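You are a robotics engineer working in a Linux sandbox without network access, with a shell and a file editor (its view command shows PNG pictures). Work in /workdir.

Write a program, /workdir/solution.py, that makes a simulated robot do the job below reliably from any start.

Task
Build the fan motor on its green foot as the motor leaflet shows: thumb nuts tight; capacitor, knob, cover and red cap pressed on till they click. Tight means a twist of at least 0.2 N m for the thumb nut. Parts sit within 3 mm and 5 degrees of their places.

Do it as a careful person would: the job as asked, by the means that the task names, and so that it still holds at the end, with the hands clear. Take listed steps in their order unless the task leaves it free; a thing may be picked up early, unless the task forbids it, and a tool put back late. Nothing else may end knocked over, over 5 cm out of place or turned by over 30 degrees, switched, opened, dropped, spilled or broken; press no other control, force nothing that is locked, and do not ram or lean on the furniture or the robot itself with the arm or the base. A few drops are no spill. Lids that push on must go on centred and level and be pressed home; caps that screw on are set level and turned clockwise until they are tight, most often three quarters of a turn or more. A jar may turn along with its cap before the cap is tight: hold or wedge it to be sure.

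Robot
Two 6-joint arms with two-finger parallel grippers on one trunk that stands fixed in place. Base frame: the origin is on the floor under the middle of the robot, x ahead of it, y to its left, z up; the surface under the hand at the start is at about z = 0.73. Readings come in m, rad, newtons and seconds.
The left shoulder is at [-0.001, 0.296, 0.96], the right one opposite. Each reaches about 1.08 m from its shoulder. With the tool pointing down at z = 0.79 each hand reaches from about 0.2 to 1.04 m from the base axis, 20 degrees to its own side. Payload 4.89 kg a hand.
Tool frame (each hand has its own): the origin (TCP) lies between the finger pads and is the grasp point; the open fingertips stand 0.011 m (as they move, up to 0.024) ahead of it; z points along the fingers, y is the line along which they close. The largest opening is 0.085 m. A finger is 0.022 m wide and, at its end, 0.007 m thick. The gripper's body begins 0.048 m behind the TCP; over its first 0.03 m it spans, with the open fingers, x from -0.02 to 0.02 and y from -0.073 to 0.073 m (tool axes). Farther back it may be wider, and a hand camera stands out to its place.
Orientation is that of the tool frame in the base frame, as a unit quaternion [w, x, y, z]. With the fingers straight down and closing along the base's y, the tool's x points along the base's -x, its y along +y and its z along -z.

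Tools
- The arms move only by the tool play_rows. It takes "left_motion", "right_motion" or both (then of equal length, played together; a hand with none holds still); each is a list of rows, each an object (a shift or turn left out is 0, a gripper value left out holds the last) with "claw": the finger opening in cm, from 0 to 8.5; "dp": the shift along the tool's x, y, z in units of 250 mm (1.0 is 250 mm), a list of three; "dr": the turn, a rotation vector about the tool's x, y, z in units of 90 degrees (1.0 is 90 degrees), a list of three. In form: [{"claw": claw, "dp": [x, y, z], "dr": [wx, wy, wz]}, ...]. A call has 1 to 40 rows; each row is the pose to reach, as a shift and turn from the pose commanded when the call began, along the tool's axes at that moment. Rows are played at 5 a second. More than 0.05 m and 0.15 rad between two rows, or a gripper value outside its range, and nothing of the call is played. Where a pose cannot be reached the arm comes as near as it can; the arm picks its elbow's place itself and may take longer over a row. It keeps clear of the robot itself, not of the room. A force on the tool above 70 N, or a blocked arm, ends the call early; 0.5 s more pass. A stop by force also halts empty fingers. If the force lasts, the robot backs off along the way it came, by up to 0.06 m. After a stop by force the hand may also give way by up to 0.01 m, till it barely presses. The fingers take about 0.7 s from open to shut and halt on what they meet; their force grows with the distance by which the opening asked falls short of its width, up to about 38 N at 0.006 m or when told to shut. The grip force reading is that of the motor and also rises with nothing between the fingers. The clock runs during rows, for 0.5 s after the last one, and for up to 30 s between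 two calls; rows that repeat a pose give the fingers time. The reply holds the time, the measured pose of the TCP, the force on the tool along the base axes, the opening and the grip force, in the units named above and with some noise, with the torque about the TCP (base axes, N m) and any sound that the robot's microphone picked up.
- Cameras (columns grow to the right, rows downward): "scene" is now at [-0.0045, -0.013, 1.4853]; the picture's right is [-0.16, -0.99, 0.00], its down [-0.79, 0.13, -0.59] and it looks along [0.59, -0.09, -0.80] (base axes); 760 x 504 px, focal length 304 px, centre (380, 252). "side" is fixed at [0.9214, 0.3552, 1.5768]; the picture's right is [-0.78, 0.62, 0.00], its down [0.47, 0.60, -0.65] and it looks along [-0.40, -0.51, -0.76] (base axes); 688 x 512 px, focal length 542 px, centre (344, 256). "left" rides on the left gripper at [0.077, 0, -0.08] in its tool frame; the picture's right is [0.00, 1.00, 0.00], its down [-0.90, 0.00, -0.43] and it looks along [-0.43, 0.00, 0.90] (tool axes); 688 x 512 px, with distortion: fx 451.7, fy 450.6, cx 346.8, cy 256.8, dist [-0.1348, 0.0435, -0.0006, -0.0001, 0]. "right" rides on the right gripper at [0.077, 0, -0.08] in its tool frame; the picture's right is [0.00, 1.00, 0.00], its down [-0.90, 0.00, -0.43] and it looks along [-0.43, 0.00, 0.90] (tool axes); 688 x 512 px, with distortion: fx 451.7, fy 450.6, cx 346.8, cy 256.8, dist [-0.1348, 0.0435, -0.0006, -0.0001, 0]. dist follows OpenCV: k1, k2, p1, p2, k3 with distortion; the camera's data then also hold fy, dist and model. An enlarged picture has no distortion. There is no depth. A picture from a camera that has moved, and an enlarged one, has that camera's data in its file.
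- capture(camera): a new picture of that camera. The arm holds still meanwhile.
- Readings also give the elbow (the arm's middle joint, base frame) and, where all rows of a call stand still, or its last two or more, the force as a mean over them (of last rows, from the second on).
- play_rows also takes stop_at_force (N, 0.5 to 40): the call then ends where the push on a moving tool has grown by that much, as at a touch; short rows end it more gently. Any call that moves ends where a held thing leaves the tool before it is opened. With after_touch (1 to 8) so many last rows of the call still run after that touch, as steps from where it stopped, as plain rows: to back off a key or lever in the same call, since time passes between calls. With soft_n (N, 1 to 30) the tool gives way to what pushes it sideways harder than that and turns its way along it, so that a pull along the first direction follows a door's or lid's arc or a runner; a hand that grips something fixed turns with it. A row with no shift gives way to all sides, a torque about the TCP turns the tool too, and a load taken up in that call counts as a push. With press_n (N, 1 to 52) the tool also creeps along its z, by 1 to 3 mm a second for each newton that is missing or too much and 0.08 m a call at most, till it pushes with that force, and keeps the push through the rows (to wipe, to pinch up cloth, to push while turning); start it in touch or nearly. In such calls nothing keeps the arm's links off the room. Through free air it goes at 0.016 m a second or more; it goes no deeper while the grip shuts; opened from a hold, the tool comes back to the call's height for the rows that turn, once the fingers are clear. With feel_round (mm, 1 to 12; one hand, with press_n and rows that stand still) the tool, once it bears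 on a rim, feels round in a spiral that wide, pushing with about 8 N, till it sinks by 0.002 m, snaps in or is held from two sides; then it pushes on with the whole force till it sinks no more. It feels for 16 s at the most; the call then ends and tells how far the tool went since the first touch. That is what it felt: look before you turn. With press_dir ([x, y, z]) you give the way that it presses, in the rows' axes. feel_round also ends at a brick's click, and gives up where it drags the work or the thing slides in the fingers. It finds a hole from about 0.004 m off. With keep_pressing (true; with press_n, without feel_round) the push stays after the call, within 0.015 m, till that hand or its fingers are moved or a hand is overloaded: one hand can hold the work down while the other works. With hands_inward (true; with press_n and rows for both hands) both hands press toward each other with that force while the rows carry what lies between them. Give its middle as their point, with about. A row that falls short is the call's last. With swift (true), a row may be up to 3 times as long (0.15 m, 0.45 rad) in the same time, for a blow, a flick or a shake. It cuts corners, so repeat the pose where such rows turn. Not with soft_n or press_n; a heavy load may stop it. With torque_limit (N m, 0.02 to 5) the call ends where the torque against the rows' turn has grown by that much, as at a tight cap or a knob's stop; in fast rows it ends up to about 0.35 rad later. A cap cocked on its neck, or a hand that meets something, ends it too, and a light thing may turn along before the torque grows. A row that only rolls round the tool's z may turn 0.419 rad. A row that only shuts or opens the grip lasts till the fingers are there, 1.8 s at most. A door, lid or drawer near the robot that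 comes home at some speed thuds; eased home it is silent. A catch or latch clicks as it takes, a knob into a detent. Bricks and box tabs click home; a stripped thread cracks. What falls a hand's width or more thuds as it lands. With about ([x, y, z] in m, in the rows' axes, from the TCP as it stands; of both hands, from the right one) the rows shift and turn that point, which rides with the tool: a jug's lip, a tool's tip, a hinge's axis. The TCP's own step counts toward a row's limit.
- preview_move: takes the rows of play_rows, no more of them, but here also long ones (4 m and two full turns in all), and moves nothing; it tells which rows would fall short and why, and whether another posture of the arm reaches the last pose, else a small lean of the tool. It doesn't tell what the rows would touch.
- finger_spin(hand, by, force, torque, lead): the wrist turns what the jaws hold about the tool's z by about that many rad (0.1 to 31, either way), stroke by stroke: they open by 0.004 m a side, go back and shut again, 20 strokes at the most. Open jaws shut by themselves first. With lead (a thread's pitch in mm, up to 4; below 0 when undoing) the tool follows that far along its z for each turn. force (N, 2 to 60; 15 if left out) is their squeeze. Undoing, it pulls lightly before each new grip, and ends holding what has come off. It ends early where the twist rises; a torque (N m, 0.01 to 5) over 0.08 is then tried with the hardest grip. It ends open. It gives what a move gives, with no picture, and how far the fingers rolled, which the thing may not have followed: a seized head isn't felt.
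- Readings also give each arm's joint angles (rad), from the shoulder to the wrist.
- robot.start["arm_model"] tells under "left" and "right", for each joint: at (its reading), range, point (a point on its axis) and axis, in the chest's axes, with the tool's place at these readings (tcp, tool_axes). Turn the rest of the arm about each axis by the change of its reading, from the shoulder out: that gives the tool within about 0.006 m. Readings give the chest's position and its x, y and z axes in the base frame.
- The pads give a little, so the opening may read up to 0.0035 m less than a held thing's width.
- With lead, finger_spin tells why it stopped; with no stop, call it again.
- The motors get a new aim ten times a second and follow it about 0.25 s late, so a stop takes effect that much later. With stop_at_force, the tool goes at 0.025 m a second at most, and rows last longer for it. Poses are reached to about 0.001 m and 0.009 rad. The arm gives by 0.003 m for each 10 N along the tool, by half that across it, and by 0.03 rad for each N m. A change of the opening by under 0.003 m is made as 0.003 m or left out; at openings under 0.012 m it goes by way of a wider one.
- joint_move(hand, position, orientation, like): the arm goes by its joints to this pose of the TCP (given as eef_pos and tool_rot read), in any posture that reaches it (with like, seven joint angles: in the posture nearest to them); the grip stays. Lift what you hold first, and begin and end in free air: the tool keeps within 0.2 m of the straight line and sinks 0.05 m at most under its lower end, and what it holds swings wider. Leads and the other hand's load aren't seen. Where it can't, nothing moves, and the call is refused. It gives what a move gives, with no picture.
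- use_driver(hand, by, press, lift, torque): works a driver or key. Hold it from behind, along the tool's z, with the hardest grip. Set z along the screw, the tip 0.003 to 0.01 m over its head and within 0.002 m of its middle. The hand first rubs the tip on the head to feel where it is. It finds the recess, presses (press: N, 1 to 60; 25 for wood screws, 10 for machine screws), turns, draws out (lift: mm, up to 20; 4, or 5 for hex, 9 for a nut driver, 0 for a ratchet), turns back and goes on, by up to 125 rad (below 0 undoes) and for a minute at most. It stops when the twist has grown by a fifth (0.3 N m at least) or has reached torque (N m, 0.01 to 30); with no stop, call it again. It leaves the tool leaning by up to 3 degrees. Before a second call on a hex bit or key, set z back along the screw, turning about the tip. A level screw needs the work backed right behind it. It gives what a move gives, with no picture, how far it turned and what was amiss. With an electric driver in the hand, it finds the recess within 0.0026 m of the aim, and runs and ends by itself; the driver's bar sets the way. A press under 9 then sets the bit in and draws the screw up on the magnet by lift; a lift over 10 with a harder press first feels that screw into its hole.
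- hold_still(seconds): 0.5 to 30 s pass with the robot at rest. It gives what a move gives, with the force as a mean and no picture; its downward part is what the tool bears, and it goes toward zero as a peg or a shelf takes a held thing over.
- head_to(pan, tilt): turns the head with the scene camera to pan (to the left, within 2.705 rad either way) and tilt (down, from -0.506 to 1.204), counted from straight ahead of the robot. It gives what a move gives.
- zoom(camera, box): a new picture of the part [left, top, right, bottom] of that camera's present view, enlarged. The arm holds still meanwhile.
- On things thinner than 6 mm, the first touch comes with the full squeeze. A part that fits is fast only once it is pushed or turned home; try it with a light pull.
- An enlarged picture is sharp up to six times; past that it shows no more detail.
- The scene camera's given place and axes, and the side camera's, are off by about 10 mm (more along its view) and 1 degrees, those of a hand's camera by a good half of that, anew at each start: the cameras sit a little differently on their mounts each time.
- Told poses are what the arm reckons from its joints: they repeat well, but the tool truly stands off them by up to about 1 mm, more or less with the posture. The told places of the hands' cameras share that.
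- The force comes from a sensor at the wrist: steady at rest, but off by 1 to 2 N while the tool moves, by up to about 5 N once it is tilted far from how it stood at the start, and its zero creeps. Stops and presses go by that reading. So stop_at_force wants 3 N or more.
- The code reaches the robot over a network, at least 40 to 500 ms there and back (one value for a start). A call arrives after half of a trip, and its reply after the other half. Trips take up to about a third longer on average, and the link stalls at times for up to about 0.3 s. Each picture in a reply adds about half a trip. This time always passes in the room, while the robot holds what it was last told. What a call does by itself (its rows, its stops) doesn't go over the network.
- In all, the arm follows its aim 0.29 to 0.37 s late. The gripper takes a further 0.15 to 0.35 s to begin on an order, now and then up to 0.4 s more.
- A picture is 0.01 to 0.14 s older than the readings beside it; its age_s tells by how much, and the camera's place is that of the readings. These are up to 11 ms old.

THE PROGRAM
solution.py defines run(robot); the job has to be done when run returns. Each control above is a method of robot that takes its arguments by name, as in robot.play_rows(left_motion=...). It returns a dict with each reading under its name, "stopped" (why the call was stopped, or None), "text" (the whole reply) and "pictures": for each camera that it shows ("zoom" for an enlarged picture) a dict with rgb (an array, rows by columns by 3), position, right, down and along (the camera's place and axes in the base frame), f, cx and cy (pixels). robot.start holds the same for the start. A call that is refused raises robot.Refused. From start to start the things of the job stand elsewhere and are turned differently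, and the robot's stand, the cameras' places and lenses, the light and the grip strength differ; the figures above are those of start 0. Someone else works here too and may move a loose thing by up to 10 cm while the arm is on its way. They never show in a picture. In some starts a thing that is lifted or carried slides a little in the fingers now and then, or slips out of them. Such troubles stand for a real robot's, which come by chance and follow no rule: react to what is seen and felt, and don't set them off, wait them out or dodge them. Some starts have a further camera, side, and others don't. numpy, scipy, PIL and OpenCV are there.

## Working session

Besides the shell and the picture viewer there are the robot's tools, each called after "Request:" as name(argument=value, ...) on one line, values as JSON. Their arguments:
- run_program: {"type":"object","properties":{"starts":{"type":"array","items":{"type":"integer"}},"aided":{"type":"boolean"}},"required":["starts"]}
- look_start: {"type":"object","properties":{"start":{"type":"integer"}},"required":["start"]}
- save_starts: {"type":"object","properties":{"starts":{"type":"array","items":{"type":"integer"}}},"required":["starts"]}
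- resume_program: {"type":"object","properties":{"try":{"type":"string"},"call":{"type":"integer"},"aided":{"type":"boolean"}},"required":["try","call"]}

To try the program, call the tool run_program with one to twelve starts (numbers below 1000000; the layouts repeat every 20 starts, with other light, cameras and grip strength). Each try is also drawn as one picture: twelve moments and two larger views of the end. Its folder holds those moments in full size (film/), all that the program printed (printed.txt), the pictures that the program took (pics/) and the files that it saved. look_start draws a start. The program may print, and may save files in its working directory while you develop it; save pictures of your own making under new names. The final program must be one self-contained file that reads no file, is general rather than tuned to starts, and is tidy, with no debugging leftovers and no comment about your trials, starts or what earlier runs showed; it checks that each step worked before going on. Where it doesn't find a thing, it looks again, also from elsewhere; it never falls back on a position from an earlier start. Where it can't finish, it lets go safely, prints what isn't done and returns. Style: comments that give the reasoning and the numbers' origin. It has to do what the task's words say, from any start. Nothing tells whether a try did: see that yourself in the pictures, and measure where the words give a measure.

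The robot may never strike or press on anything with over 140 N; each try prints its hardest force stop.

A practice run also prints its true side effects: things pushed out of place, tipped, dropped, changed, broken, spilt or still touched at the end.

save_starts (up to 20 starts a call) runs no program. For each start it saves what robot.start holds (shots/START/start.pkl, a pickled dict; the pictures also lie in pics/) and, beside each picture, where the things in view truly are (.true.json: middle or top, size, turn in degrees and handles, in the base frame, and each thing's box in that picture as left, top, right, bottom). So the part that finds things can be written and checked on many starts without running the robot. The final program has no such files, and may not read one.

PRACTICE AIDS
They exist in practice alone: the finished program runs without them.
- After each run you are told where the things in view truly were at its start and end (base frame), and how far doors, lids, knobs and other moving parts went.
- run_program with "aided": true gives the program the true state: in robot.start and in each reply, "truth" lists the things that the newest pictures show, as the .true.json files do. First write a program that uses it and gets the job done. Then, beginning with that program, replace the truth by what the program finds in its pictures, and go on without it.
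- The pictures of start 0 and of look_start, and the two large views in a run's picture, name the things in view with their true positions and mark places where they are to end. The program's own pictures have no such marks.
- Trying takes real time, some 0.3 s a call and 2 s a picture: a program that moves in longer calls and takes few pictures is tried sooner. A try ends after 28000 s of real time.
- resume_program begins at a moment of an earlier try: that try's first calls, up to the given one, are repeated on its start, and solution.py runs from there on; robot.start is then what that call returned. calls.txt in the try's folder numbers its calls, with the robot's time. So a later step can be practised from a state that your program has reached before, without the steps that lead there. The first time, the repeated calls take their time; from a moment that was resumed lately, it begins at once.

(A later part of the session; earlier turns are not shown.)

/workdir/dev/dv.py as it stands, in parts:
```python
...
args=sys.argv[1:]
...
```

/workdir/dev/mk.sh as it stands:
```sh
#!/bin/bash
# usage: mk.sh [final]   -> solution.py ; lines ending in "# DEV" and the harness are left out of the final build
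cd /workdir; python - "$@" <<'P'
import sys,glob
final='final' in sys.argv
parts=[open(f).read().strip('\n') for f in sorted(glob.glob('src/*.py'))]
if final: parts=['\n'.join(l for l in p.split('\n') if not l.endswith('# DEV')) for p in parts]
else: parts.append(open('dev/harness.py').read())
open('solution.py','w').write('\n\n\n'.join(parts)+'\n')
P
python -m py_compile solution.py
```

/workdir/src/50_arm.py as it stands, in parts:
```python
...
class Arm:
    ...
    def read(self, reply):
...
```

```bash
cd /workdir; cat src/70_hands.py src/74_finder.py src/78_planner.py
```

```text
# ---------------------------------------------------------------------------------------------
# Moving about over the bench
# ---------------------------------------------------------------------------------------------

class Setback(Exception):
    """An attempt went wrong in a way that another attempt may mend."""


class Hands:
    """Both arms. One works while the other rests high up at its side."""

    WRIST = 60 * vec((0, 0, -1), (.8, 0, -.6), (-.8, 0, -.6), (0, .8, -.6), (0, -.8, -.6))

    def __init__(self, robot):
        self.robot, self.bench = robot, Bench()
        self.arms = [Arm(robot, 'left'), Arm(robot, 'right')]

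    def use(self, arm):
        for other in self.arms:
            if other is not arm:
                self.park(other)

    def park(self, arm):
        if norm(arm.aim.p - arm.rest.p) > 30:
            self.travel(arm, arm.rest)

    def body(self, arm, tool, opening):
        """Points on the hand, its load and the underside of the wrist."""
        points = [tool(hand_skin(round(opening))), (arm.wrist(tool)[:, None] + self.WRIST).reshape(-1, 3)]
        return np.vstack(points + ([(tool @ arm.held)(arm.load.kind.skin[::5])] if arm.load else []))

    def way(self, arm, goal, opening):
        """Poses that lead through free air to the goal or to above it; None if the arm can't go there."""
        rise = self.bench.skyline()

        def safe_height(tool):
            return tool.p[2] + 15 + max(rise(self.body(arm, tool, width)) for width in (opening, arm.opening))

        def raised(tool, height):
            return tool.shifted(Z * max(height - tool.p[2], 0))

        # Where the straight way passes too near the shoulder, the way leads by the arm's own side of the table.
        for via in ([], [Pose((520, 200 * arm.sign, 1020), DOWN)]):
            goals = [*via, raised(goal, safe_height(goal))]
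            line = [arm.aim, *arm.route(goals, stride=15., swing=.2)]
            heights = [safe_height(tool) for tool in line]
            if any(height > tool.p[2] + 1 for height, tool in zip(heights, line)):
                goals = [raised(tool, max(heights)) for tool in (arm.aim, *goals)] + goals[-1:]
            if arm.reaches([*goals, goal]):
                return goals
        return None

    def travel(self, arm, goal, opening=None):
        """Takes the hand to a pose: fast where it is clear of everything, and the rest by feel."""
        goals = self.way(arm, goal, arm.opening if opening is None else opening)
        if not goals:
            raise Setback(f'the {arm.side} arm has no way to where it is needed')
        arrived = arm.move(*goals, opening=opening, rest=2)
        self.check_load(arm)
        if arrived and goals[-1].p[2] > goal.p[2] + 1:
            arrived = arm.feel(goal)
            self.check_load(arm)
        if not arrived and norm(arm.pose.p - goal.p) > 4:
            arm.move(arm.aim.shifted(Z * 20), stride=10.)
            raise Setback(f'the {arm.side} arm was stopped on its way')

    def check_load(self, arm):
        """The pads give by up to 3.5 mm; fingers that stand narrower or wider have lost their hold."""
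        if arm.load and not arm.load.kind.width - 6 < arm.opening < arm.load.kind.width + 3:
            raise Setback(f'the {arm.load.kind.name} is not in the fingers')

    def views_round(self, at, radius):
        """Pictures of a ball from up to four sides, from as near as the surroundings allow."""
        views, rise = [], self.bench.skyline()
        for arm in sorted(self.arms, key=lambda arm: norm(arm.base - at) + 120 * (arm.aim.p[2] > 1100)):
            self.use(arm)
            ahead = arm.twist(Pose(at, DOWN))
            for twist in np.sign(arm.twist(arm.aim) + 1e-6) * vec(2.35, .8, -.8, -2.35):
                turned = [rot(Z * (twist - ahead + by)) @ DOWN for by in (0, -.4, .4)]
                tools = [Pose(at - R @ CAMERA(Z * (max(220, 2 * radius) + extra)), R)
                         for extra in (0, 70, 140, 220) for R in turned]
                for tool in tools:
                    if arm.strain(tool) < math.inf and rise(self.body(arm, tool, 85)) < -15 and self.way(arm, tool, 85):
                        self.travel(arm, tool, 85)
                        views.append(arm.look(at, radius))
                        break
            if len(views) >= 3:
                break
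        dump_views(views, 'round')  # DEV
        return views
# ---------------------------------------------------------------------------------------------
# Finding the foot and the parts
# ---------------------------------------------------------------------------------------------

class Finder(Hands):
    def shoot(self, arm, eye, at):
        """A picture from high above all things; if the arm falls short, it shows nearly as much."""
        R = DOWN @ rot(Y * (.445 - math.atan2(at[0] - eye[0], eye[2] - at[2])))
        arm.move(Pose(eye - R @ CAMERA.p, R), rest=2, opening=85)
        return arm.look()

    def rise(self, arm):
        """Brings an arm up to the height of the overviews, with the other one out of its way."""
        self.use(arm)
        if arm.aim.p[2] < 1050:
            self.park(arm)

    def overviews(self, arm, forward=0.):
        self.rise(arm)
        return [self.shoot(arm, vec(x + forward, y * arm.sign - 80, 1330), vec(x + 330, y * arm.sign - 80, TABLE))
                for x, y in ((400, 410), (470, 245), (410, 85))]

    def close_views(self, arm, plate):
        """The foot with the hand turned four ways, which tells the camera's error from the foot's place."""
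        views, at = [], plate.p + Z * 45
        for yaw in (-2.2, -1., 1., 2.2):
            R = rot(Z * yaw) @ DOWN
            arm.move(Pose(at - R @ CAMERA(Z * 390), R), rest=2)
            views.append(arm.look(at, 115))
        return views

    def sweep(self, arm, plate):
        """Pictures of this arm's side of the table, staggered so that edges of all directions shift between them."""
        self.rise(arm)
        views = []
        for i, y in enumerate((90, 240) if arm.sign > 0 else (-70, -220, -370)):
            for j in (0, 1, 2)[::(-1) ** i]:
                at = plate.p + (160 * j - 110 + 35 * (-1) ** i * arm.sign, y + 25 * (-1) ** j, 0)
                eye = vec(np.clip(at[0] - 40, 290 + 35 * (i % 2), 720 - 35 * (i % 2)), at[1], 1150)
                views.append(self.shoot(arm, eye, at))
        return views

    def adjust(self, arm, views, plate):
        """Sets the camera's mount from views of the foot; gives the foot's pose, or None if they don't agree."""
        views = [view for view in views if view.inside(view.project(plate.p)[0], 60)]
        best = 0., None, None
        guesses = [vec(0, 0, 0), *(9 * sign * axis for axis in (Z, X, Y) for sign in (1, -1))]
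        for guess, yaw in itertools.product(guesses, (0, PI)):
            foot, mount = calibrate(views, plate.spun(yaw) @ Pose((0, 44.55, 0)), Pose(guess),
                                    (18, 14, 12, 10, 8, 6, 5, 4, 3, 3, 2, 2, 1.5, 1, .7, .5, .5))
            quality = support(FOOT, foot, views)
            views[-1].camera = views[-1].told @ mount
            pads = support(PADS, views[-1].tool, views[-1:], reach=.3)
            log(f'adjust {arm.side} {len(views)} {guess} {yaw:.1f} foot {quality:.2f} pads {pads:.2f}', pz(foot), mount.p, np.degrees(rotvec(mount.R)))  # DEV
            best = max(best, (quality + .2 * pads, foot, mount), key=first)
            if quality > .48 and pads > .7:
                break
        if best[0] < .45:
            return None
        arm.mount = best[2]
        return best[1]

    def get_bearings(self):
        """Finds the foot, and by it the errors of both hand cameras; gives the pictures of the table."""
        for arm in self.arms:
            arm.move(Pose((*arm.aim.p[:2], 1100), DOWN), arm.rest, opening=85)
        for forward in (0, 120, -80):
            views = [view for arm in self.arms[::-1] for view in self.overviews(arm, forward)]
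            plate, feet = find_foot(views), []
            for arm in self.arms if plate else []:
                self.rise(arm)
                close = self.close_views(arm, plate)
                views += self.sweep(arm, plate)
                feet.append(self.adjust(arm, close + [view for view in views if view.arm is arm], plate))
            if feet and all(feet):
                break
        else:
            raise Setback('the green foot was not found')
        self.bench.foot = upright((*(feet[0].p + feet[1].p)[:2] / 2, TABLE), feet[0].yaw)
        table = self.bench.foot(np.mgrid[-200:200:5., -450:250:5., 0:1].reshape(3, -1).T)
        for arm, foot in zip(self.arms, feet):
            arm.bias = self.bench.foot.p - foot.p
            arm.aim, arm.pose = arm.aim.shifted(arm.bias), arm.pose.shifted(arm.bias)
            own = [view for view in views if view.arm is arm]
            for view in own:
                arm.place(view)
            arm.wood = np.median(np.vstack([colours_at(view, table) for view in own]), 0)
        return views

    def take_stock(self, wanted, views=None):
        """Maps the whole table afresh and enters all the wanted parts that it can find."""
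        bench = self.bench
        plate = bench.foot @ Pose((0, -44.55, 0))
        views = views or [view for arm in self.arms for view in self.overviews(arm) + self.sweep(arm, plate)]
        dump_views(views, 'survey')  # DEV
        survey = Survey(views, bench.foot.p + (-300, -630, 0), bench.foot.p + (450, 400, 0), 300.)
        bench.things = [thing for thing in bench.things if thing.built]
        bench.map_clutter(survey)
        missing = bench.identify(survey, wanted)
        log('stock: missing', [k.name for k in missing], *(f'\n    {t.kind.name} {t.merit:.2f} {pz(t.pose)}' for t in bench.things if not t.built))  # DEV
        for kind in missing:
            self.pick_out(kind, survey)

    def pick_out(self, kind, survey):
        """Goes to the places where a survey hints at a part, and enters it if close pictures show it."""
        suspects = survey.candidates(kind, False, self.bench, 8) + survey.candidates(kind, True, self.bench, 40)
        visited = []
        for merit, pose in sorted(suspects, key=first, reverse=True):
            at = pose(kind.middle)
            if merit > .3 and len(visited) < 6 and all(norm(at - other) > 12 for other in visited):
                log(f'suspect {kind.name} {merit:.2f}', at, round(math.degrees(pose.tilt)))  # DEV
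                visited.append(at)
                thing = self.examine(kind, at)
                if thing:
                    return thing
        return None

    def examine(self, kind, at):
        """Looks from all sides for a part near a point, in any attitude; enters and gives it, or None."""
        bench, reach = self.bench, kind.radius + 16
        views = self.views_round(at, reach)
        if len(views) < 2:
            return None
        survey = Survey(views, at - reach, at + reach, step=float(np.clip(kind.radius / 15, 1, 2)))
        found = survey.candidates(kind, False, bench, 3) + survey.candidates(kind, True, bench, 8)
        blockers = bench.blockers(at)
        found = [settle(kind, pose, views, blockers, (2, 1.5, 1, .7, .5, .5))
                 for _, pose in sorted(found, key=first, reverse=True)[:4]]
        merit, pose = max(found, key=first, default=(0, None))
        log('examine', kind.name, len(views), [(round(float(m), 2), str(P(kind.middle)), round(math.degrees(P.tilt))) for m, P in found])  # DEV
        if pose: [dbg(f'examine {kind.name} {merit:.2f}', view, [(kind.shape, pose)], blockers) for view in views]  # DEV
        if merit < .65:
            return None
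        thing = bench.add(kind, at_rest(kind, pose))
        thing.examined = True
        return thing

    def search(self, kind, near):
        """Looks for a part that isn't where it was: it may have rolled, or been moved by up to 100 mm."""
        bench = self.bench
        thing = self.examine(kind, near)
        if not thing:
            at, reach = vec(*near[:2], TABLE + 10), 125 + kind.radius
            views = self.views_round(at, reach)
            if len(views) > 2:
                survey = Survey(views, at - reach, at + reach, 140.)
                bench.map_clutter(survey)
                thing = self.pick_out(kind, survey)
        return thing
# ---------------------------------------------------------------------------------------------
# Choosing how to take a part
# ---------------------------------------------------------------------------------------------

def holds(kind, lean):
    """Poses of the tool on a part, with the fingers shutting along its y and leaning from its axis."""
    R, (low, high) = DOWN @ rot(Y * lean), kind.band
    sin, cos = abs(math.sin(lean)), abs(math.cos(lean))
    if not lean:
        inset, heights = 0., kind.tips
    else:
        # The part's axis crosses the pads as deep as leaves their corners 1.5 mm clear when it lies flat.
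        inset = float(np.clip((kind.girth - 1.5 - 11 * cos) / sin, 2, 11))
        heights = [tip + min(inset / cos, 11 / sin) for tip in sorted({max(tip, 6) for tip in kind.tips})]
        if abs(lean) > 1.05:
            heights = [min(low + 11, (low + high) / 2)]
        if abs(lean) > 2.1:
            heights = [high - 2 - min(inset / cos, 11 / sin)]
    return [Pose(Z * height - R @ Z * (fingertip(kind.width) - inset), R) for height in heights]


def hand_gaps(tool, opening, cloud):
    """How far from the hand those points are that are near it."""
    local = tool.inv()(cloud)
    near = (abs(local[:, 0] - 20) < 90) & (abs(local[:, 1]) < 85) & (local[:, 2] < 40)
    return np.append(hand_shape(round(opening)).distances(local[near]), 99)


def cheapest(options, *costs):
    """The option with the least sum of costs, or None. Later costs are worked out only where they matter."""
    queue = [(0., 0, i) for i in range(len(options))]
    while queue:
        total, stage, i = heapq.heappop(queue)
        if stage == len(costs):
            return options[i]
        total += costs[stage](options[i])
        if total < math.inf:
            heapq.heappush(queue, (total, stage + 1, i))
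    return None


class Stance:
    """The hand on a part where it is taken up (own is then the part's skin) or set down.

    frame is the part's, turned about its axis to suit the fingers.
    """

    def __init__(self, kind, frame, hold, surroundings, own=None):
        self.kind, self.frame, self.own, (self.known, self.clutter) = kind, frame, own, surroundings
        self.tool = frame @ hold
        self.tilt = angle_between(-self.tool.axis, Z)
        self.strain = functools.cache(lambda arm: arm.strain(self.tool) + 1.2 * self.tilt ** 2)
        self.wrist_cost = functools.cache(self._wrist_cost)

    def crowding(self):
        """0 where the hand has 8 mm of room, infinite where it would touch something."""
        kind, tool, taking = self.kind, self.tool, self.own is not None
        wide = kind.wide if taking else min(kind.wide, kind.width + 6)
        floor = self.own[:, 2].min() if taking and abs(self.frame.axis[2]) > .999 else TABLE
        if tool(hand_skin(round(kind.width)))[:, 2].min() < floor + .7:
            return math.inf
        if taking and hand_gaps(tool, wide, self.own).min() < .3:
            return math.inf
        gap, hits = 8., 0.
        for back, opening in [(0, wide), (0, kind.width)] + [(20, wide), (45, wide)] * (taking and self.tilt > .1):
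            gap = min(gap, hand_gaps(tool.backed(back), opening, self.known).min())
            # The clutter is known to 2 mm only and has stray points, so it counts by how much of it is in the way.
            hits = max(hits, np.clip(.4 - hand_gaps(tool.backed(back), opening, self.clutter) / 10, 0, 1).sum())
            if gap < .5 or hits > 60:
                return math.inf
        return 2 / gap - .25 + .08 * hits

    def _wrist_cost(self, arm):
        joints, cloud = arm.wrist(self.tool), np.vstack([self.known, self.clutter])
        hits = sum(np.sum(np.linalg.norm(cloud - joint, axis=1) < 75) for joint in joints)
        return 0. if hits < 8 and joints[:, 2].min() > TABLE + 75 else math.inf


class Plan:
    def __init__(self, arm, spin, hold, take, put, cost):
        self.arm, self.spin, self.hold, self.take, self.put, self.cost = arm, spin, hold, take, put, cost


class Planner(Finder):
    UPRIGHT_LEANS, ALL_LEANS = (0, .3, .62, .8, .98), (0, .3, .62, .8, .98, 1.25, PI / 2, 1.9, 2.36)

    def plan(self, thing, targets, leans, then=lambda frame: True, ask=True):
        """The best way to carry a part to a target; None if there is none.

        targets gives, for a turn of the fingers about the part, the frames that it may be set
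        down in, each with a cost. then tells if such a frame will do. ask: ask the robot about reach.
        """
        bench, kind, options = self.bench, thing.kind, []
        level = abs(thing.pose.axis[2]) > .999 or abs(thing.pose.axis[2]) < .001
        # The board under a part is not in the fingers' way.
        here = bench.surroundings(thing.middle, kind.bottom(thing.pose) + 4 if level else TABLE, thing)
        own = thing.pose(kind.skin)
        there = functools.cache(lambda *at: bench.surroundings(vec(*at), TABLE, thing))
        for lean in {sign * lean for lean in leans for sign in (1, -1)}:
            for rank, hold in enumerate(holds(kind, lean)):
                puts = functools.cache(lambda frame, hold=hold: Stance(
                    kind, frame, hold, there(*np.round(frame(kind.middle) / 10) * 10)))
                for spin in kind.sides:
                    take = Stance(kind, thing.pose.spun(spin), hold, here, own)
                    # Fingers that shut uphill would tip a round part; and what failed once may fail again.
                    cost = abs(lean) + .15 * rank + 4 * take.tool.R[2, 1] ** 2 + sum(
                        2 / (1 + (norm(take.tool.R - R) / .5) ** 4) for R in thing.failures)
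                    for frame, extra in targets(spin) if take.tilt < 1.1 else []:
                        if puts(frame).tilt < 1.1:
                            options += [Plan(arm, spin, hold, take, puts(frame), cost + extra) for arm in self.arms]
        beyond = []

        def reach_cost(plan):
            """What is near a pose that the robot has refused is taken as refused, too."""
            for tool in (plan.take.tool, plan.put.tool):
                marks = np.vstack([plan.arm.wrist(tool), 40 * tool.R[:, 0]])
                if any(abs(marks - other).max() < 30 for other in beyond):
                    return math.inf
                self.use(plan.arm)
                if not self.way(plan.arm, tool, kind.wide):
                    beyond.append(marks)
                    return math.inf
            return 0.

        return cheapest(
            options,
            lambda plan: (plan.cost + plan.take.strain(plan.arm) + plan.put.strain(plan.arm)
                          + .1 * (norm(plan.arm.aim.p - plan.arm.rest.p) < 30)),
            lambda plan: plan.take.crowding,
            lambda plan: plan.put.crowding,
            lambda plan: plan.take.wrist_cost(plan.arm) + plan.put.wrist_cost(plan.arm),
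            lambda plan: 0. if then(plan.put.frame) else math.inf,
            lambda plan: reach_cost(plan) if ask else 0.)

    def plan_building(self, thing, step, ask=True):
        """A way to carry a part straight to its seat."""
        kind, seat = thing.kind, self.bench.foot @ step.seat
        long = kind in (ROTOR, CAPACITOR)
        # How a short part lies in the fingers is known well enough only if it was taken up level.
        if thing.pose.tilt > .05 and not long:
            return None
        if kind.period:
            @functools.cache
            def targets(spin):
                return [(seat.spun(spin + by), 0.) for by in turns(round(2 * PI / kind.period))]
        else:
            frames = [(seat.spun(by), 0.) for by in turns(24)]

            def targets(_):
                return frames
        return self.plan(thing, targets, self.UPRIGHT_LEANS if long else (0,), ask=ask)

    def plan_staging(self, thing, step=None):
        """A way to set a part down on a free spot, such that it can be built in from there."""
        bench, kind = self.bench, thing.kind
        # A long part is laid flat. What is upside down is turned over in two goes.
        halfway = thing.pose.tilt > 2.1 and kind not in (ROTOR, CAPACITOR)
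        flat = halfway or kind is CAPACITOR or (kind is ROTOR and thing.pose.tilt > .05)
        rests = [rot(Y * PI / 2), rot(Y * PI / 2) @ rot(Z * PI)] if flat else [np.eye(3)]
        frames = []
        for rank, spot in enumerate(bench.free_spots(kind, thing)):
            for R in (rot(Z * yaw) @ rest for yaw in turns(12) for rest in rests):
                frame = Pose(spot - R @ kind.middle, R)
                frames.append((frame.shifted(Z * (TABLE - kind.bottom(frame))), .15 * rank))
        cloud = bench.cloud(thing)

        @functools.cache
        def will_do(frame):
            near = cloud[np.linalg.norm(cloud - frame(kind.middle), axis=1) < kind.radius + 20]
            if np.any(kind.shape.distances(frame.inv()(near)) < 8):
                return False
            if not step or halfway:
                return True
            before, thing.pose = thing.pose, frame
            found = self.plan_building(thing, step, ask=False)
            thing.pose = before
            return found is not None

        return self.plan(thing, lambda _: frames, self.ALL_LEANS, will_do)
```

```bash
cd /workdir; cat src/82_job.py dev/harness.py dev/dv.py dev/ed.py
```

```text
# ---------------------------------------------------------------------------------------------
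# Building
# ---------------------------------------------------------------------------------------------

class Job(Planner):
    def wanted(self):
        return [step.kind for step in STEPS if not step.thing]

    def choose(self, kind):
        """The loose part of a kind that lies best, with its attitude made sure of."""
        for looked in (False, False, True):
            loose = [thing for thing in self.bench.things if thing.kind is kind and not thing.built]
            if not loose:
                if not looked:
                    self.take_stock(self.wanted())
                continue
            thing = min(loose, key=lambda thing: norm(thing.middle - self.bench.foot.p) + 300 * len(thing.failures))
            if thing.examined or thing.pose.tilt < .01 or abs(thing.pose.axis[2]) < .01:
                return thing
            thing = self.look_again(thing)
            if thing:
                return thing
        raise Setback(f'no {kind.name} was found')

    def look_again(self, thing):
        if thing in self.bench.things:
            self.bench.things.remove(thing)
        found = self.search(thing.kind, thing.middle)
        if found and norm(found.middle - thing.middle) < 5:
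            found.failures = thing.failures
        return found

    def pick_up(self, thing, plan):
        """Looks at the part from just above, takes it and lifts it."""
        arm, kind, bench = plan.arm, thing.kind, self.bench
        self.use(arm)
        tool = plan.take.tool
        back = (thing.pose(kind.skin)[:, 2].max() + 25 - tool(Z * fingertip(kind.wide))[2]) / -tool.axis[2]
        thing.failures.append(tool.R)
        self.travel(arm, tool.backed(back), kind.wide)
        view, blockers = arm.look(thing.middle, kind.radius + 8), bench.blockers(thing.middle, thing)
        prior = stiffness((3, 3, .2), (.003, .003, .1 if kind.period or thing.pose.tilt > .1 else 1e-4))
        seen = fit(kind.shape, thing.pose, [view], prior, (3, 2, 1.5, 1, .7, .5), blockers, pivot=kind.middle)
        merit = merit_of(kind, seen, [view], blockers, .6)
        log(f'hover: merit {merit:.2f} colour {colour_match(kind, seen, [view]):.2f} moved', seen.p - thing.pose.p, pz(seen))  # DEV
        dbg(f'hover {kind.name} {merit:.2f}', view, [(kind.shape, seen)], blockers)  # DEV
        if merit < (.45 if thing.examined else .7) or norm(seen(kind.middle) - thing.middle) > 4:
            thing.failures.pop()
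            self.look_again(thing)
            raise Setback(f'the {kind.name} was not as it had been seen')
        thing.pose = seen
        tool = seen.spun(plan.spin) @ plan.hold
        arm.move(arm.toward(tool.backed(back - 15)))
        if not arm.feel(tool) and norm(arm.pose.p - tool.p) > 2:
            log('blocked', arm.pose.p - tool.p)  # DEV
            arm.move(arm.aim.backed(back), stride=15.)
            self.look_again(thing)
            raise Setback(f'the fingers met something on their way to the {kind.name}')
        log('at grasp: err', arm.pose.p - tool.p)  # DEV
        arm.grip(0)
        # Shutting, the fingers centre the part.
        held = arm.pose.inv() @ seen
        arm.load, arm.held = thing, held.shifted(-Y * held(Z * kind.band[1])[1])
        bench.things.remove(thing)
        self.check_load(arm)
        arm.move(arm.aim.shifted(Z * 25), stride=10.)
        self.check_load(arm)

    def sight_load(self, arm):
        """Measures how the part lies in the fingers; True if that is as it was thought to."""
        kind, due = arm.load.kind, arm.pose @ arm.held
        view = arm.look(due(kind.middle), kind.radius + 10)
        due = arm.pose @ arm.held
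        grip = due.inv()(arm.pose(Z * (fingertip(kind.width) - 4))) * Z
        tight, loose = stiffness((1, .5, .4), (.008, .02, .02), arm.pose.R), stiffness((3, .7, 3), (.01, .15, .15), arm.pose.R)
        starts = [(due.spun(by), tight, 1.) for by in ((0, -.13, .13, -.26, .26, -.39, .39) if kind.period else (0,))]
        starts += [(due.turned(arm.pose.R[:, 1] * by, due(grip)).shifted(arm.pose.axis * down), loose, .88)
                   for by, down in ((0, 0), (-.15, 0), (.15, 0), (0, 3))]
        found = []
        for start, prior, odds in starts:
            seen = fit(kind.shape, start, [view], prior, (3, 2, 1.5, 1, .7, .5, .4), pivot=grip, every=2)
            found.append((odds * support(kind.shape, seen, [view]) / kind.shows, seen))
        merit, seen = max(found, key=first)
        slide, swing = norm(seen(grip) - due(grip)), angle_between(seen.axis, due.axis)
        log(f'in hand: merit {merit:.2f} {np.array([m for m, _ in found])} shift', (seen(grip) - due(grip)) @ arm.pose.R, 'turn', np.degrees(rotvec(seen.R @ due.R.T)) @ arm.pose.R)  # DEV
        dbg(f'held {kind.name} {merit:.2f}', view, [(kind.shape, seen)])  # DEV
        if merit > .5:
            arm.held = arm.pose.inv() @ seen
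        return merit > .5 and slide < 2.5 and swing < .06

    def sight_seat(self, arm, step):
        """Measures the foot and the part's mate; gives the seat where it is entered and where it ends."""
        bench, load = self.bench, [(arm.load.kind.shape, arm.pose @ arm.held)]
        view, blockers = arm.look(), bench.blockers(bench.foot.p, FOOT) + load
        foot = fit(FOOT, bench.foot, [view], stiffness((2, 2, .1), (1e-4, 1e-4, .02)), (3, 2, 1.5, 1, .7, .5), blockers)
        quality = support(FOOT, foot, [view], blockers)
        log(f'foot: support {quality:.2f} shift', foot.p - bench.foot.p, 'turn %.2f' % math.degrees(foot.yaw - bench.foot.yaw))  # DEV
        dbg(f'foot {quality:.2f}', view, [(FOOT, foot)] + [(t.kind.shape, t.pose) for t in bench.things if t.built], blockers)  # DEV
        if quality < .3:
            raise Setback('the foot is not where it was')
        bench.move_foot(foot)
        seat = foot @ step.seat
        if not step.mate:
            return seat, seat
        mate = next(thing for thing in bench.things if thing.built and thing.kind is step.mate)
        kind = mate.kind
        top = mate.pose(Z * kind.height)
        view = arm.look(top - Z * 10, 35) if kind is ROTOR else arm.look(mate.middle, kind.radius + 5)
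        # The rotor stands in its lower bearing, and may lean within the stator.
        prior, pivot = standing(kind, .6, .15, .02, .015 if kind is ROTOR else .003), Z * 14 * (kind is ROTOR)
        blockers = bench.blockers(top, mate) + load
        seen = fit(kind.shape, mate.pose, [view], prior, (2, 1.5, 1, .7, .5, .4), blockers, pivot=pivot)
        log(f'mate: support {support(kind.shape, seen, [view], blockers):.2f} top moved', seen(Z * kind.height) - top, 'off', foot.inv()(seen(Z * kind.height)) - step.seat.p)  # DEV
        dbg('mate', view, [(kind.shape, seen)], blockers)  # DEV
        mate.pose = seen
        if step.kind is COVER:
            seat = seat.spun(wrap(seen.yaw - seat.yaw, PI))
        entry = seat.shifted((seen(Z * kind.height) - seat.p) * [1, 1, 0])
        return entry, seat if step.kind is SILVER else entry

    def let_go(self, arm):
        """Opens the fingers a little and draws them straight up; the part is entered where it was let go."""
        thing, kind = arm.load, arm.load.kind
        thing.pose, arm.load = arm.pose @ arm.held, None
        self.bench.things.append(thing)
        arm.grip(min(kind.wide, kind.width + 6))
        self.draw_back(arm, thing)
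        return thing

    def draw_back(self, arm, thing):
        cloud = self.bench.cloud()
        top = cloud[np.linalg.norm((cloud - thing.middle)[:, :2], axis=1) < 60, 2].max()
        lift = max(top + 20 - arm.aim(hand_skin(round(arm.opening)))[:, 2].min(), 20)
        arm.move(arm.aim.shifted(Z * lift), stride=15.)

    def set_down(self, arm, pose):
        """Lowers the load till it stands on the table, or on the board if that is there."""
        self.travel(arm, pose.shifted(Z * 25) @ arm.held.inv())
        self.sight_load(arm)
        arm.move(arm.toward(pose.shifted(Z * 18) @ arm.held.inv()))
        arm.feel(pose.shifted(-Z * 8) @ arm.held.inv(), 4.)
        self.bench.used.append(pose(arm.load.kind.middle))
        return self.let_go(arm)

    def stage(self, thing, plan):
        self.pick_up(thing, plan)
        self.set_down(plan.arm, plan.put.frame.spun(-plan.spin))
        thing.failures = []
        self.look_again(thing)

    def insert(self, arm, step, spin):
        """Lowers the load onto its seat; where it catches, it is lifted and tried a little to the side."""
        kind = step.kind

        def tool(seat, height):
            return seat.spun(spin).shifted(Z * height) @ arm.held.inv()

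        # From 35 mm up the camera sees past the part to its mate.
        self.travel(arm, tool(self.bench.foot @ step.seat, step.entry + (35 if step.mate is ROTOR else 12)))
        steady = self.sight_load(arm)
        entry, seat = self.sight_seat(arm, step)
        # A click or a thread holds a part a little above its seat.
        high = {'click': step.entry - .8, 'screw': 8.}.get(step.finish, 1.5)
        across = unit(arm.pose.R[:, 1] * [1, 1, 0])
        along = np.cross(across, Z)
        for dx, dy in ((0, 0), (.8, 0), (-.8, 0), (0, .8), (0, -.8), (1.6, 0), (-1.6, 0), (0, 1.6), (0, -1.6)):
            aside = dx * along + dy * across
            arm.move(arm.toward(tool(entry.shifted(aside), step.entry + 4)))
            if seat is not entry and arm.feel(tool(entry.shifted(aside), step.entry - 12)) or seat is entry:
                if seat is not entry:
                    arm.move(arm.toward(tool(seat.shifted(aside), step.entry - 13)))
                arm.feel(tool(seat.shifted(aside), -3))
            self.check_load(arm)
            height = (arm.pose @ arm.held).p[2] - seat.p[2]
            log(f'down {dx} {dy}: height {height:.2f} off', ((arm.pose @ arm.held).p - seat.p)[:2], 'force', arm.force, steady)  # DEV
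            if height < high:
                return
            arm.move(arm.aim.shifted(Z * (step.entry + 4 - height)), stride=15.)
        raise Setback(f'the {kind.name} would not go onto its seat')

    def click_home(self, arm, step, clicks):
        """Pushes the load down, harder each time, till it clicks."""
        for force in (12, 20, 28, 36):
            if arm.clicks > clicks:
                break
            height = (arm.pose @ arm.held).p[2] - TABLE - step.seat.p[2]
            # The arm gives by 0.3 mm for each N.
            arm.feel(arm.pose.shifted(-Z * (height + 2 + .35 * force)), force)
            log(f'pressed {force}: height', (arm.pose @ arm.held).p[2] - TABLE - step.seat.p[2], arm.clicks - clicks)  # DEV
        return arm.clicks > clicks

    def screw_down(self, arm, step):
        """Turns the nut in strokes of nearly a whole turn till it is tight."""
        kind, nut = step.kind, arm.pose @ arm.held
        tool = upright(nut.p + Z * (kind.tips[0] + fingertip(kind.width)), lean_and_yaw(arm.pose.R)[1]) @ Pose(R=DOWN)
        arm.grip(kind.width + 6)
        arm.move(arm.toward(tool))
        arm.held = arm.pose.inv() @ nut
        for stroke in range(14):
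            arm.grip(kind.width + 6)
            arm.roll(arm.twist(arm.aim) - 2.8)
            zero = arm.torque[2]
            arm.grip(0)
            self.check_load(arm)
            # The thread's pitch is just under 1 mm.
            free = arm.roll(5.6, .85, torque_limit=.15)
            log(f'stroke {stroke} free {free} twist {arm.twist(arm.pose):.2f} height {(arm.pose @ arm.held).p[2] - TABLE - 100:.2f}', arm.force, arm.torque)  # DEV
            if not free and self.tighten(arm, zero):
                return True
        return False

    def tighten(self, arm, zero):
        """Turns on in short steps, reading the twist at rest; it grows by about 0.3 N m for each rad."""
        twist = best = 0.
        while arm.twist(arm.aim) > -2.7 and twist < .3:
            arm.roll(min(np.clip(2 * (.33 - twist), .12, .35), arm.twist(arm.aim) + 2.85), rest=2)
            before, twist = twist, arm.torque[2] - zero
            best = max(best, twist)
            log(f'   tighten {twist:.3f} at {arm.twist(arm.pose):.2f}')  # DEV
            # Where it grows no more, the fingers slip.
            if best > .24 and twist < before + .01:
                break
        return best > .24

    def sits(self, arm, thing, step):
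        """Looks whether a part that was let go is on its seat, and notes how it sits."""
        bench, kind = self.bench, thing.kind
        view, blockers = arm.look(thing.middle, kind.radius + 20), bench.blockers(thing.middle, thing)
        seat = bench.foot @ step.seat
        seat = seat.spun(thing.pose.yaw - seat.yaw - (wrap(thing.pose.yaw - seat.yaw, kind.period) if kind.period else 0))
        seen = fit(kind.shape, seat, [view], standing(kind, .7, .7, .02, .02), (1.5, 1, .7, .5), blockers, pivot=kind.middle)
        merit = support(kind.shape, seen, [view], blockers) / kind.shows
        log(f'after: merit {merit:.2f} rel. seat', seat.inv()(seen.p), 'tilt %.1f' % math.degrees(seen.tilt))  # DEV
        dbg(f'built {kind.name} {merit:.2f}', view, [(kind.shape, seen)], blockers)  # DEV
        thing.pose = seen.shifted(Z * (seat.p[2] - seen.p[2])) if merit > .6 and kind is not ROTOR else seat
        return merit > .4

    def attempt(self, step):
        """Builds a part in, or brings it a stage nearer to that."""
        thing = self.choose(step.kind)
        plan = self.plan_building(thing, step)
        if not plan:
            plan = self.plan_staging(thing, step)
            if not plan:
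                thing, plan = self.plan_room(thing)
            log_plan('stage', thing, plan)  # DEV
            self.stage(thing, plan)
            return
        log_plan('build', thing, plan)  # DEV
        arm, clicks = plan.arm, plan.arm.clicks
        spin = plan.put.frame.yaw - (self.bench.foot @ step.seat).yaw - plan.spin
        self.pick_up(thing, plan)
        self.insert(arm, step, spin)
        fast = self.screw_down(arm, step) if step.finish == 'screw' else (
            self.click_home(arm, step, clicks) if step.finish == 'click' else True)
        self.let_go(arm)
        thing.built, step.thing = True, thing
        ok = self.sits(arm, thing, step)
        if not (ok and fast): print('  DOUBT', step.kind.name, ok, fast)  # DEV

    def plan_room(self, thing):
        """A neighbour that hems a part in, and a way to move it aside."""
        skin = cKDTree(thing.pose(thing.kind.skin))
        gaps = [(skin.query(other.pose(other.kind.skin))[0].min(), other) for other in self.bench.things
                if other is not thing and not other.built]
        for gap, other in sorted(gaps, key=first):
            plan = self.plan_staging(other) if gap < 60 else None
            if plan:
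                return other, plan
        self.look_again(thing)
        raise Setback(f'no way was found to take the {thing.kind.name}')

    def recover(self):
        """After a setback, sets down what is still held and looks for what was lost."""
        for arm in self.arms:
            thing = arm.load
            if not thing:
                continue
            if arm.opening > thing.kind.width - 6 and arm.opening < thing.kind.width + 3:
                spot = self.bench.free_spots(thing.kind, None)[0]
                self.set_down(arm, upright(spot, (arm.pose @ arm.held).yaw))
            else:
                thing.pose, arm.load = arm.pose @ arm.held, None
                arm.grip(thing.kind.wide)
                arm.move(arm.aim.shifted(Z * 40), stride=15.)
                thing.pose = thing.pose.shifted(Z * (TABLE - thing.kind.bottom(thing.pose)))
            self.look_again(thing)

    def build(self):
        if not self.bench.foot:  # DEV
            self.take_stock(self.wanted(), self.get_bearings())
        for step in STEPS:
            if not step.thing: save_state(self, STEPS.index(step))  # DEV
            for _ in range(12):
                if step.thing:
                    break
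                try:
                    self.recover()
                    self.attempt(step)
                except Setback as setback:
                    print(f'Trying again: {setback}.')
                    log('SETBACK', setback)  # DEV
            if not step.thing:
                raise Setback(f'the {step.kind.name} could not be built in')
            if STEPS.index(step) == OPT.get('last'): return  # DEV


def run(robot):
    job = Job(robot)
    job = dev_job(robot)  # DEV
    try:
        job.build()
        print('The fan motor is built.')
    except Setback as setback:
        print(f'Stopped: {setback}. Not built in: {", ".join(kind.name for kind in job.wanted())}.')
    except Exception: log(traceback.format_exc()); print(traceback.format_exc()[-700:])  # DEV
    for arm in job.arms:
        job.park(arm)
# ---- development harness ----
import pickle, time, os, json, traceback
np.set_printoptions(precision=2, suppress=True, linewidth=200)
LOG = open('log.txt', 'w')
T0 = time.time()
def log(*a): print(*a, file=LOG, flush=True)
def pz(P): return f'{P.p} lean {np.degrees(shortest_turn(Z, P.axis if P.axis[2] > -.3 else -P.axis))[:2]} yaw {math.degrees(P.yaw if P.axis[2] > -.3 else lean_and_yaw(P.R)[1]):.1f}'
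class Proxy:
    def __init__(s, robot, n=0): s.robot = robot; s.start = robot.start; s.Refused = robot.Refused; s.n = n; s.t = 0
    def __getattr__(s, name):
        def call(**kw):
            t = time.time(); s.n += 1
            r = getattr(s.robot, name)(**kw)
            s.t = r.get('time_s', s.t)
            opts = {k: v for k, v in kw.items() if not k.endswith('_motion')}
            line = f'#{s.n} [{time.time()-T0:.0f}s +{time.time()-t:.1f}] {name} {opts if name not in ("zoom",) else kw["camera"]}'
            for h in ('left', 'right'):
                if (h + '_motion' in kw or kw.get('hand') == h) and h + '_eef_pos' in r:
                    m = kw.get(h + '_motion', [{}])
                    line += f' {h[0].upper()} n={len(m)} claw={m[-1].get("claw", -1):.2f} t={r["time_s"]} p={np.array(r[h+"_eef_pos"])*1000} f={r[h+"_wrist_force"]} tq={r[h+"_torque"]} w={r[h+"_grip_width"]*1000:.1f} g={r[h+"_grasp_force"]}'
            if name not in ('zoom', 'capture'):
                extra = [l for l in r['text'].split('\n') if l and not l.startswith(('left_', 'right_', 'time_s', 'chest', 'head', 'left joints', 'right joints'))]
                if name == 'preview_move' and 'fall short' not in r['text']: extra = ['ok']
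                if extra: line += '\n       ' + ' | '.join(extra)[:420]
            if name != 'preview_move' or 'fall short' in r['text']: log(line)
            return r
        return call
NDBG = [0]
def dbg(name, view, items, blockers=()):
    im = view.rgb.copy(); cols = [(0,255,0),(255,0,255),(0,255,255),(255,0,0),(0,0,255)]
    for k, (sh, po) in enumerate(items):
        for u, v in view.edges(sh, po, blockers)[1]: cv2.circle(im, (int(round(u*8)), int(round(v*8))), 6, cols[k % 5], -1, cv2.LINE_AA, 3)
    NDBG[0] += 1
    cv2.putText(im, f'{NDBG[0]} {name}', (5, 20), 0, .6, (255, 255, 255), 2)
    os.makedirs('dbg', exist_ok=True); cv2.imwrite(f'dbg/{NDBG[0]:03d}_{name.replace(" ", "_")}.jpg', im[..., ::-1])
KINDS_BY_NAME = {k.name: k for k in globals().values() if isinstance(k, Kind)}
def plain(P): return (P.p, P.R)
OPT = json.load(open('/workdir/dev/opt.json'))
def save_state(job, tag):
    b = job.bench
    st = dict(n=job.robot.n, foot=plain(b.foot), clutter=b.clutter.astype(np.float32), sites=b.sites, used=b.used,
              things=[(t.kind.name, plain(t.pose), t.built, t.examined) for t in b.things],
              steps=[b.things.index(s.thing) if s.thing else None for s in STEPS],
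              arms=[(plain(a.mount), plain(a.aim), a.bias, a.wood, a.lens.p, a.lens.R, a.focal) for a in job.arms])
    pickle.dump(st, open(f'state_{tag}.pkl', 'wb')); log(f'== state {tag} after call {job.robot.n} t={job.robot.t}')
    json.dump(dict(t=job.robot.t, p=job.arms[0].pose.p.tolist()), open(f'state_{tag}.json', 'w'))
def load_state(job, path):
    st = pickle.load(open(path, 'rb')); b = job.bench; job.robot.n = st['n']
    b.foot = Pose(*st['foot']); b.clutter = st['clutter'].astype(float); b.things = []; b.sites = st['sites']; b.used = st['used']
    for name, P, built, ex in st['things']:
        t = Thing(KINDS_BY_NAME[name], Pose(*P)); t.built = built; t.examined = ex; b.things.append(t)
    for s, i in zip(STEPS, st['steps']): s.thing = None if i is None else b.things[i]
    for a, (m, aim, bias, wood, lp, lR, f) in zip(job.arms, st['arms']):
        a.mount = Pose(*m); a.aim = Pose(*aim); a.bias = bias; a.wood = wood; a.lens = Pose(lp, lR); a.focal = f; a.pose = a.pose.shifted(bias)
def dev_job(robot):
    proxy = Proxy(robot)
    if robot.start['time_s'] > 1:
        proxy.start = dict(robot.start); proxy.start['pictures'] = pickle.load(open('/workdir/shots/0/start.pkl', 'rb'))['pictures']
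    job = Job(proxy)
    if robot.start['time_s'] > 1: load_state(job, '/workdir/runs/' + OPT['resume'])
    return job
NDUMP = [0]
def dump_views(views, name):
    NDUMP[0] += 1; os.makedirs('views', exist_ok=True); log(f'dump {NDUMP[0]} {name}')
    pickle.dump([dict(png=cv2.imencode('.png', v.rgb)[1], camera=plain(v.camera), tool=plain(v.tool), opening=v.opening, f=v.f, centre=v.centre, wood=v.arm.wood) for v in views], open(f'views/{NDUMP[0]}_{name}.pkl', 'wb'))
def log_plan(what, thing, plan):
    lean = math.degrees(math.atan2(-plan.hold.axis[0], -plan.hold.axis[2]))
    log(f'PLAN {what} {thing.kind.name} {plan.arm.side} lean {lean:.0f} tip {plan.hold(Z * fingertip(thing.kind.width))[2]:.1f} crowd {plan.take.crowding:.2f} {plan.put.crowding:.2f}\n    take', pz(plan.take.tool), '\n    put', pz(plan.put.tool))
import sys,glob,cv2,numpy as np,os
# dv.py [run] a b c-d ... : contact sheet of dbg pictures
args=sys.argv[1:]
run=sorted(glob.glob('/workdir/runs/*'))[-1]
if args and args[0].startswith('r'): run=glob.glob('/workdir/runs/%03d_*'%int(args[0][1:]))[0];args=args[1:]
fs=sorted(glob.glob(run+'/dbg/*'))
if not args: print(' '.join(os.path.basename(f)[:-4] for f in fs));sys.exit()
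sel=[]
for a in args:
    if a[0].isdigit():
        lo,_,hi=a.partition('-');sel+=[f for f in fs if int(lo)<=int(os.path.basename(f)[:3])<=int(hi or lo)]
    elif a[0]=='-': sel+=fs[int(a):]
    else: sel+=[f for f in fs if a in os.path.basename(f)]
cols=2 if len(sel)<=4 else 3 if len(sel)<=9 else 4
size={2:(688,512),3:(500,372),4:(380,283)}[cols]
ims=[cv2.resize(cv2.imread(f),size,interpolation=cv2.INTER_AREA) for f in sel]
while len(ims)%cols: ims.append(ims[0]*0)
cv2.imwrite('/workdir/pics/t.png',np.vstack([np.hstack(ims[i:i+cols]) for i in range(0,len(ims),cols)]))
def sub(path,a,b,count=1):
    path='/workdir/src/'+[f for f in __import__('os').listdir('/workdir/src') if f.startswith(path)][0] if path[0].isdigit() else path
    s=open(path).read(); assert a in s,(path,a); open(path,'w').write(s.replace(a,b,count))
def between(path,a,b,new):
    path='/workdir/src/'+[f for f in __import__('os').listdir('/workdir/src') if f.startswith(path)][0] if path[0].isdigit() else path
    s=open(path).read(); i=s.index(a); j=s.index(b,i+1) if b else len(s); open(path,'w').write(s[:i]+new+s[j:])
```

```bash
cd /workdir; python - <<'P'
import re
s=open('dev/dv.py').read()
s=s.replace("if args and args[0].startswith('r'): run=glob.glob('/workdir/runs/%03d_*'%int(args[0][1:]))[0];args=args[1:]",
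"if args and args[0].startswith('r') and args[0][1].isdigit():\n    a,_,b=args[0][1:].partition('.');run=glob.glob('/workdir/runs/%03d_start%s'%(int(a),b or '*'))[0];args=args[1:]")
open('dev/dv.py','w').write(s)
P
dev/mk.sh; ls runs | tail -5
```

```text
017_start2
017_start6
017_start7
017_start8
017_start9
```

Request:
run_program(starts=[0,3])

```text
start 0: the program ran to its end; ended at 1273 s after 820 calls; force stops 0; side effects: none; picture: runs/018_start0/film.png
truly, at the start (base frame, m): black end shield middle [0.391, 0.002, 0.742], turned -116.0 degrees; ball bearing middle [0.646, -0.306, 0.745], turned -15.0 degrees; wound stator middle [0.425, 0.189, 0.751], turned -97.0 degrees; rotor middle [0.662, -0.029, 0.792], turned 30.0 degrees; shaft sleeve middle [0.454, -0.495, 0.735], turned -92.0 degrees; ball bearing middle [0.689, -0.151, 0.735], turned -7.0 degrees; silver end shield middle [0.531, 0.122, 0.751], turned -5.0 degrees; dust collar middle [0.42, -0.166, 0.734], turned 48.0 degrees; fan wheel middle [0.664, 0.177, 0.74], turned -91.0 degrees; terminal block middle [0.74, -0.474, 0.738], turned -178.0 degrees; thumb nut middle [0.429, -0.088, 0.737], turned 128.0 degrees; thumb nut middle [0.363, -0.311, 0.737], turned -105.0 degrees; thumb nut middle [0.511, -0.289, 0.747], turned -77.0 degrees; thumb nut middle [0.831, -0.439, 0.737], turned 180.0 degrees; shaft cap middle [0.724, -0.425, 0.736], turned -126.0 degrees; capacitor middle [0.357, -0.246, 0.742], turned 67.0 degrees
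truly, at the end (base frame, m): black end shield middle [0.56, -0.06, 0.768], turned -180.0 degrees; ball bearing middle [0.56, -0.06, 0.819], turned -15.0 degrees; wound stator middle [0.561, -0.06, 0.789], turned -180.0 degrees; rotor middle [0.56, -0.06, 0.814], turned 45.0 degrees; shaft sleeve middle [0.56, -0.06, 0.809], turned -31.0 degrees; ball bearing middle [0.56, -0.06, 0.766], turned -22.0 degrees; silver end shield middle [0.56, -0.06, 0.819], turned 0.0 degrees; dust collar middle [0.56, -0.06, 0.844], turned 54.0 degrees; fan wheel middle [0.557, -0.061, 0.858], turned -162.0 degrees; terminal block middle [0.534, -0.157, 0.754], turned -90.0 degrees; thumb nut middle [0.593, -0.027, 0.837], turned 76.0 degrees; thumb nut middle [0.527, -0.027, 0.837], turned -101.0 degrees; thumb nut middle [0.527, -0.093, 0.837], turned -79.0 degrees; thumb nut middle [0.593, -0.093, 0.837], turned 126.0 degrees; shaft cap middle [0.56, -0.06, 0.875], turned -81.0 degrees; capacitor middle [0.588, -0.134, 0.772], turned 150.0 degrees
Trying again: the thumb nut was not as it had been seen.
Trying again: the foot is not where it was.
Trying again: the foot is not where it was.
Trying again: the foot is not where it was.
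  DOUBT collar False True
The fan motor is built.

start 3: the program ran to its end; ended at 1579 s after 1048 calls; force stops 0; side effects: none; picture: runs/018_start3/film.png
truly, at the start (base frame, m): black end shield middle [0.452, 0.114, 0.742], turned -105.0 degrees; ball bearing middle [0.453, 0.013, 0.735], turned 1.0 degrees; wound stator middle [0.402, 0.243, 0.751], turned 61.0 degrees; rotor middle [0.552, 0.128, 0.792], turned -96.0 degrees; shaft sleeve middle [0.377, -0.199, 0.735], turned -130.0 degrees; ball bearing middle [0.425, -0.052, 0.735], turned 92.0 degrees; silver end shield middle [0.522, 0.231, 0.751], turned -101.0 degrees; dust collar middle [0.7, 0.033, 0.734], turned 110.0 degrees; fan wheel middle [0.814, 0.191, 0.74], turned 82.0 degrees; terminal block middle [0.357, -0.272, 0.738], turned 9.0 degrees; thumb nut middle [0.665, -0.048, 0.737], turned 159.0 degrees; thumb nut middle [0.599, -0.215, 0.747], turned 16.0 degrees; thumb nut middle [0.418, -0.113, 0.737], turned 7.0 degrees; thumb nut middle [0.739, -0.386, 0.737], turned -18.0 degrees; shaft cap middle [0.363, -0.071, 0.736], turned -121.0 degrees; capacitor middle [0.661, -0.448, 0.742], turned 0.0 degrees
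truly, at the end (base frame, m): black end shield middle [0.56, -0.01, 0.768], turned 180.0 degrees; ball bearing middle [0.561, -0.01, 0.766], turned -30.0 degrees; wound stator middle [0.561, -0.01, 0.789], turned 0.0 degrees; rotor middle [0.561, -0.01, 0.814], turned -111.0 degrees; shaft sleeve middle [0.561, -0.01, 0.809], turned -85.0 degrees; ball bearing middle [0.561, -0.01, 0.819], turned 123.0 degrees; silver end shield middle [0.561, -0.01, 0.819], turned -91.0 degrees; dust collar middle [0.561, -0.01, 0.844], turned 78.0 degrees; fan wheel middle [0.559, -0.007, 0.858], turned 127.0 degrees; terminal block middle [0.533, -0.108, 0.754], turned 90.0 degrees; thumb nut middle [0.593, 0.023, 0.837], turned 78.0 degrees; thumb nut middle [0.527, 0.023, 0.837], turned 8.0 degrees; thumb nut middle [0.527, -0.043, 0.837], turned -42.0 degrees; thumb nut middle [0.593, -0.043, 0.837], turned -44.0 degrees; shaft cap middle [0.561, -0.01, 0.875], turned -160.0 degrees; capacitor middle [0.588, -0.084, 0.772], turned 135.0 degrees
  DOUBT thumb nut False True
  DOUBT collar False True
Trying again: the foot is not where it was.
Trying again: the foot is not where it was.
Trying again: the foot is not where it was.
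Trying again: the foot is not where it was.
Trying again: the foot is not where it was.
Trying again: the foot is not where it was.
The fan motor is built.
```

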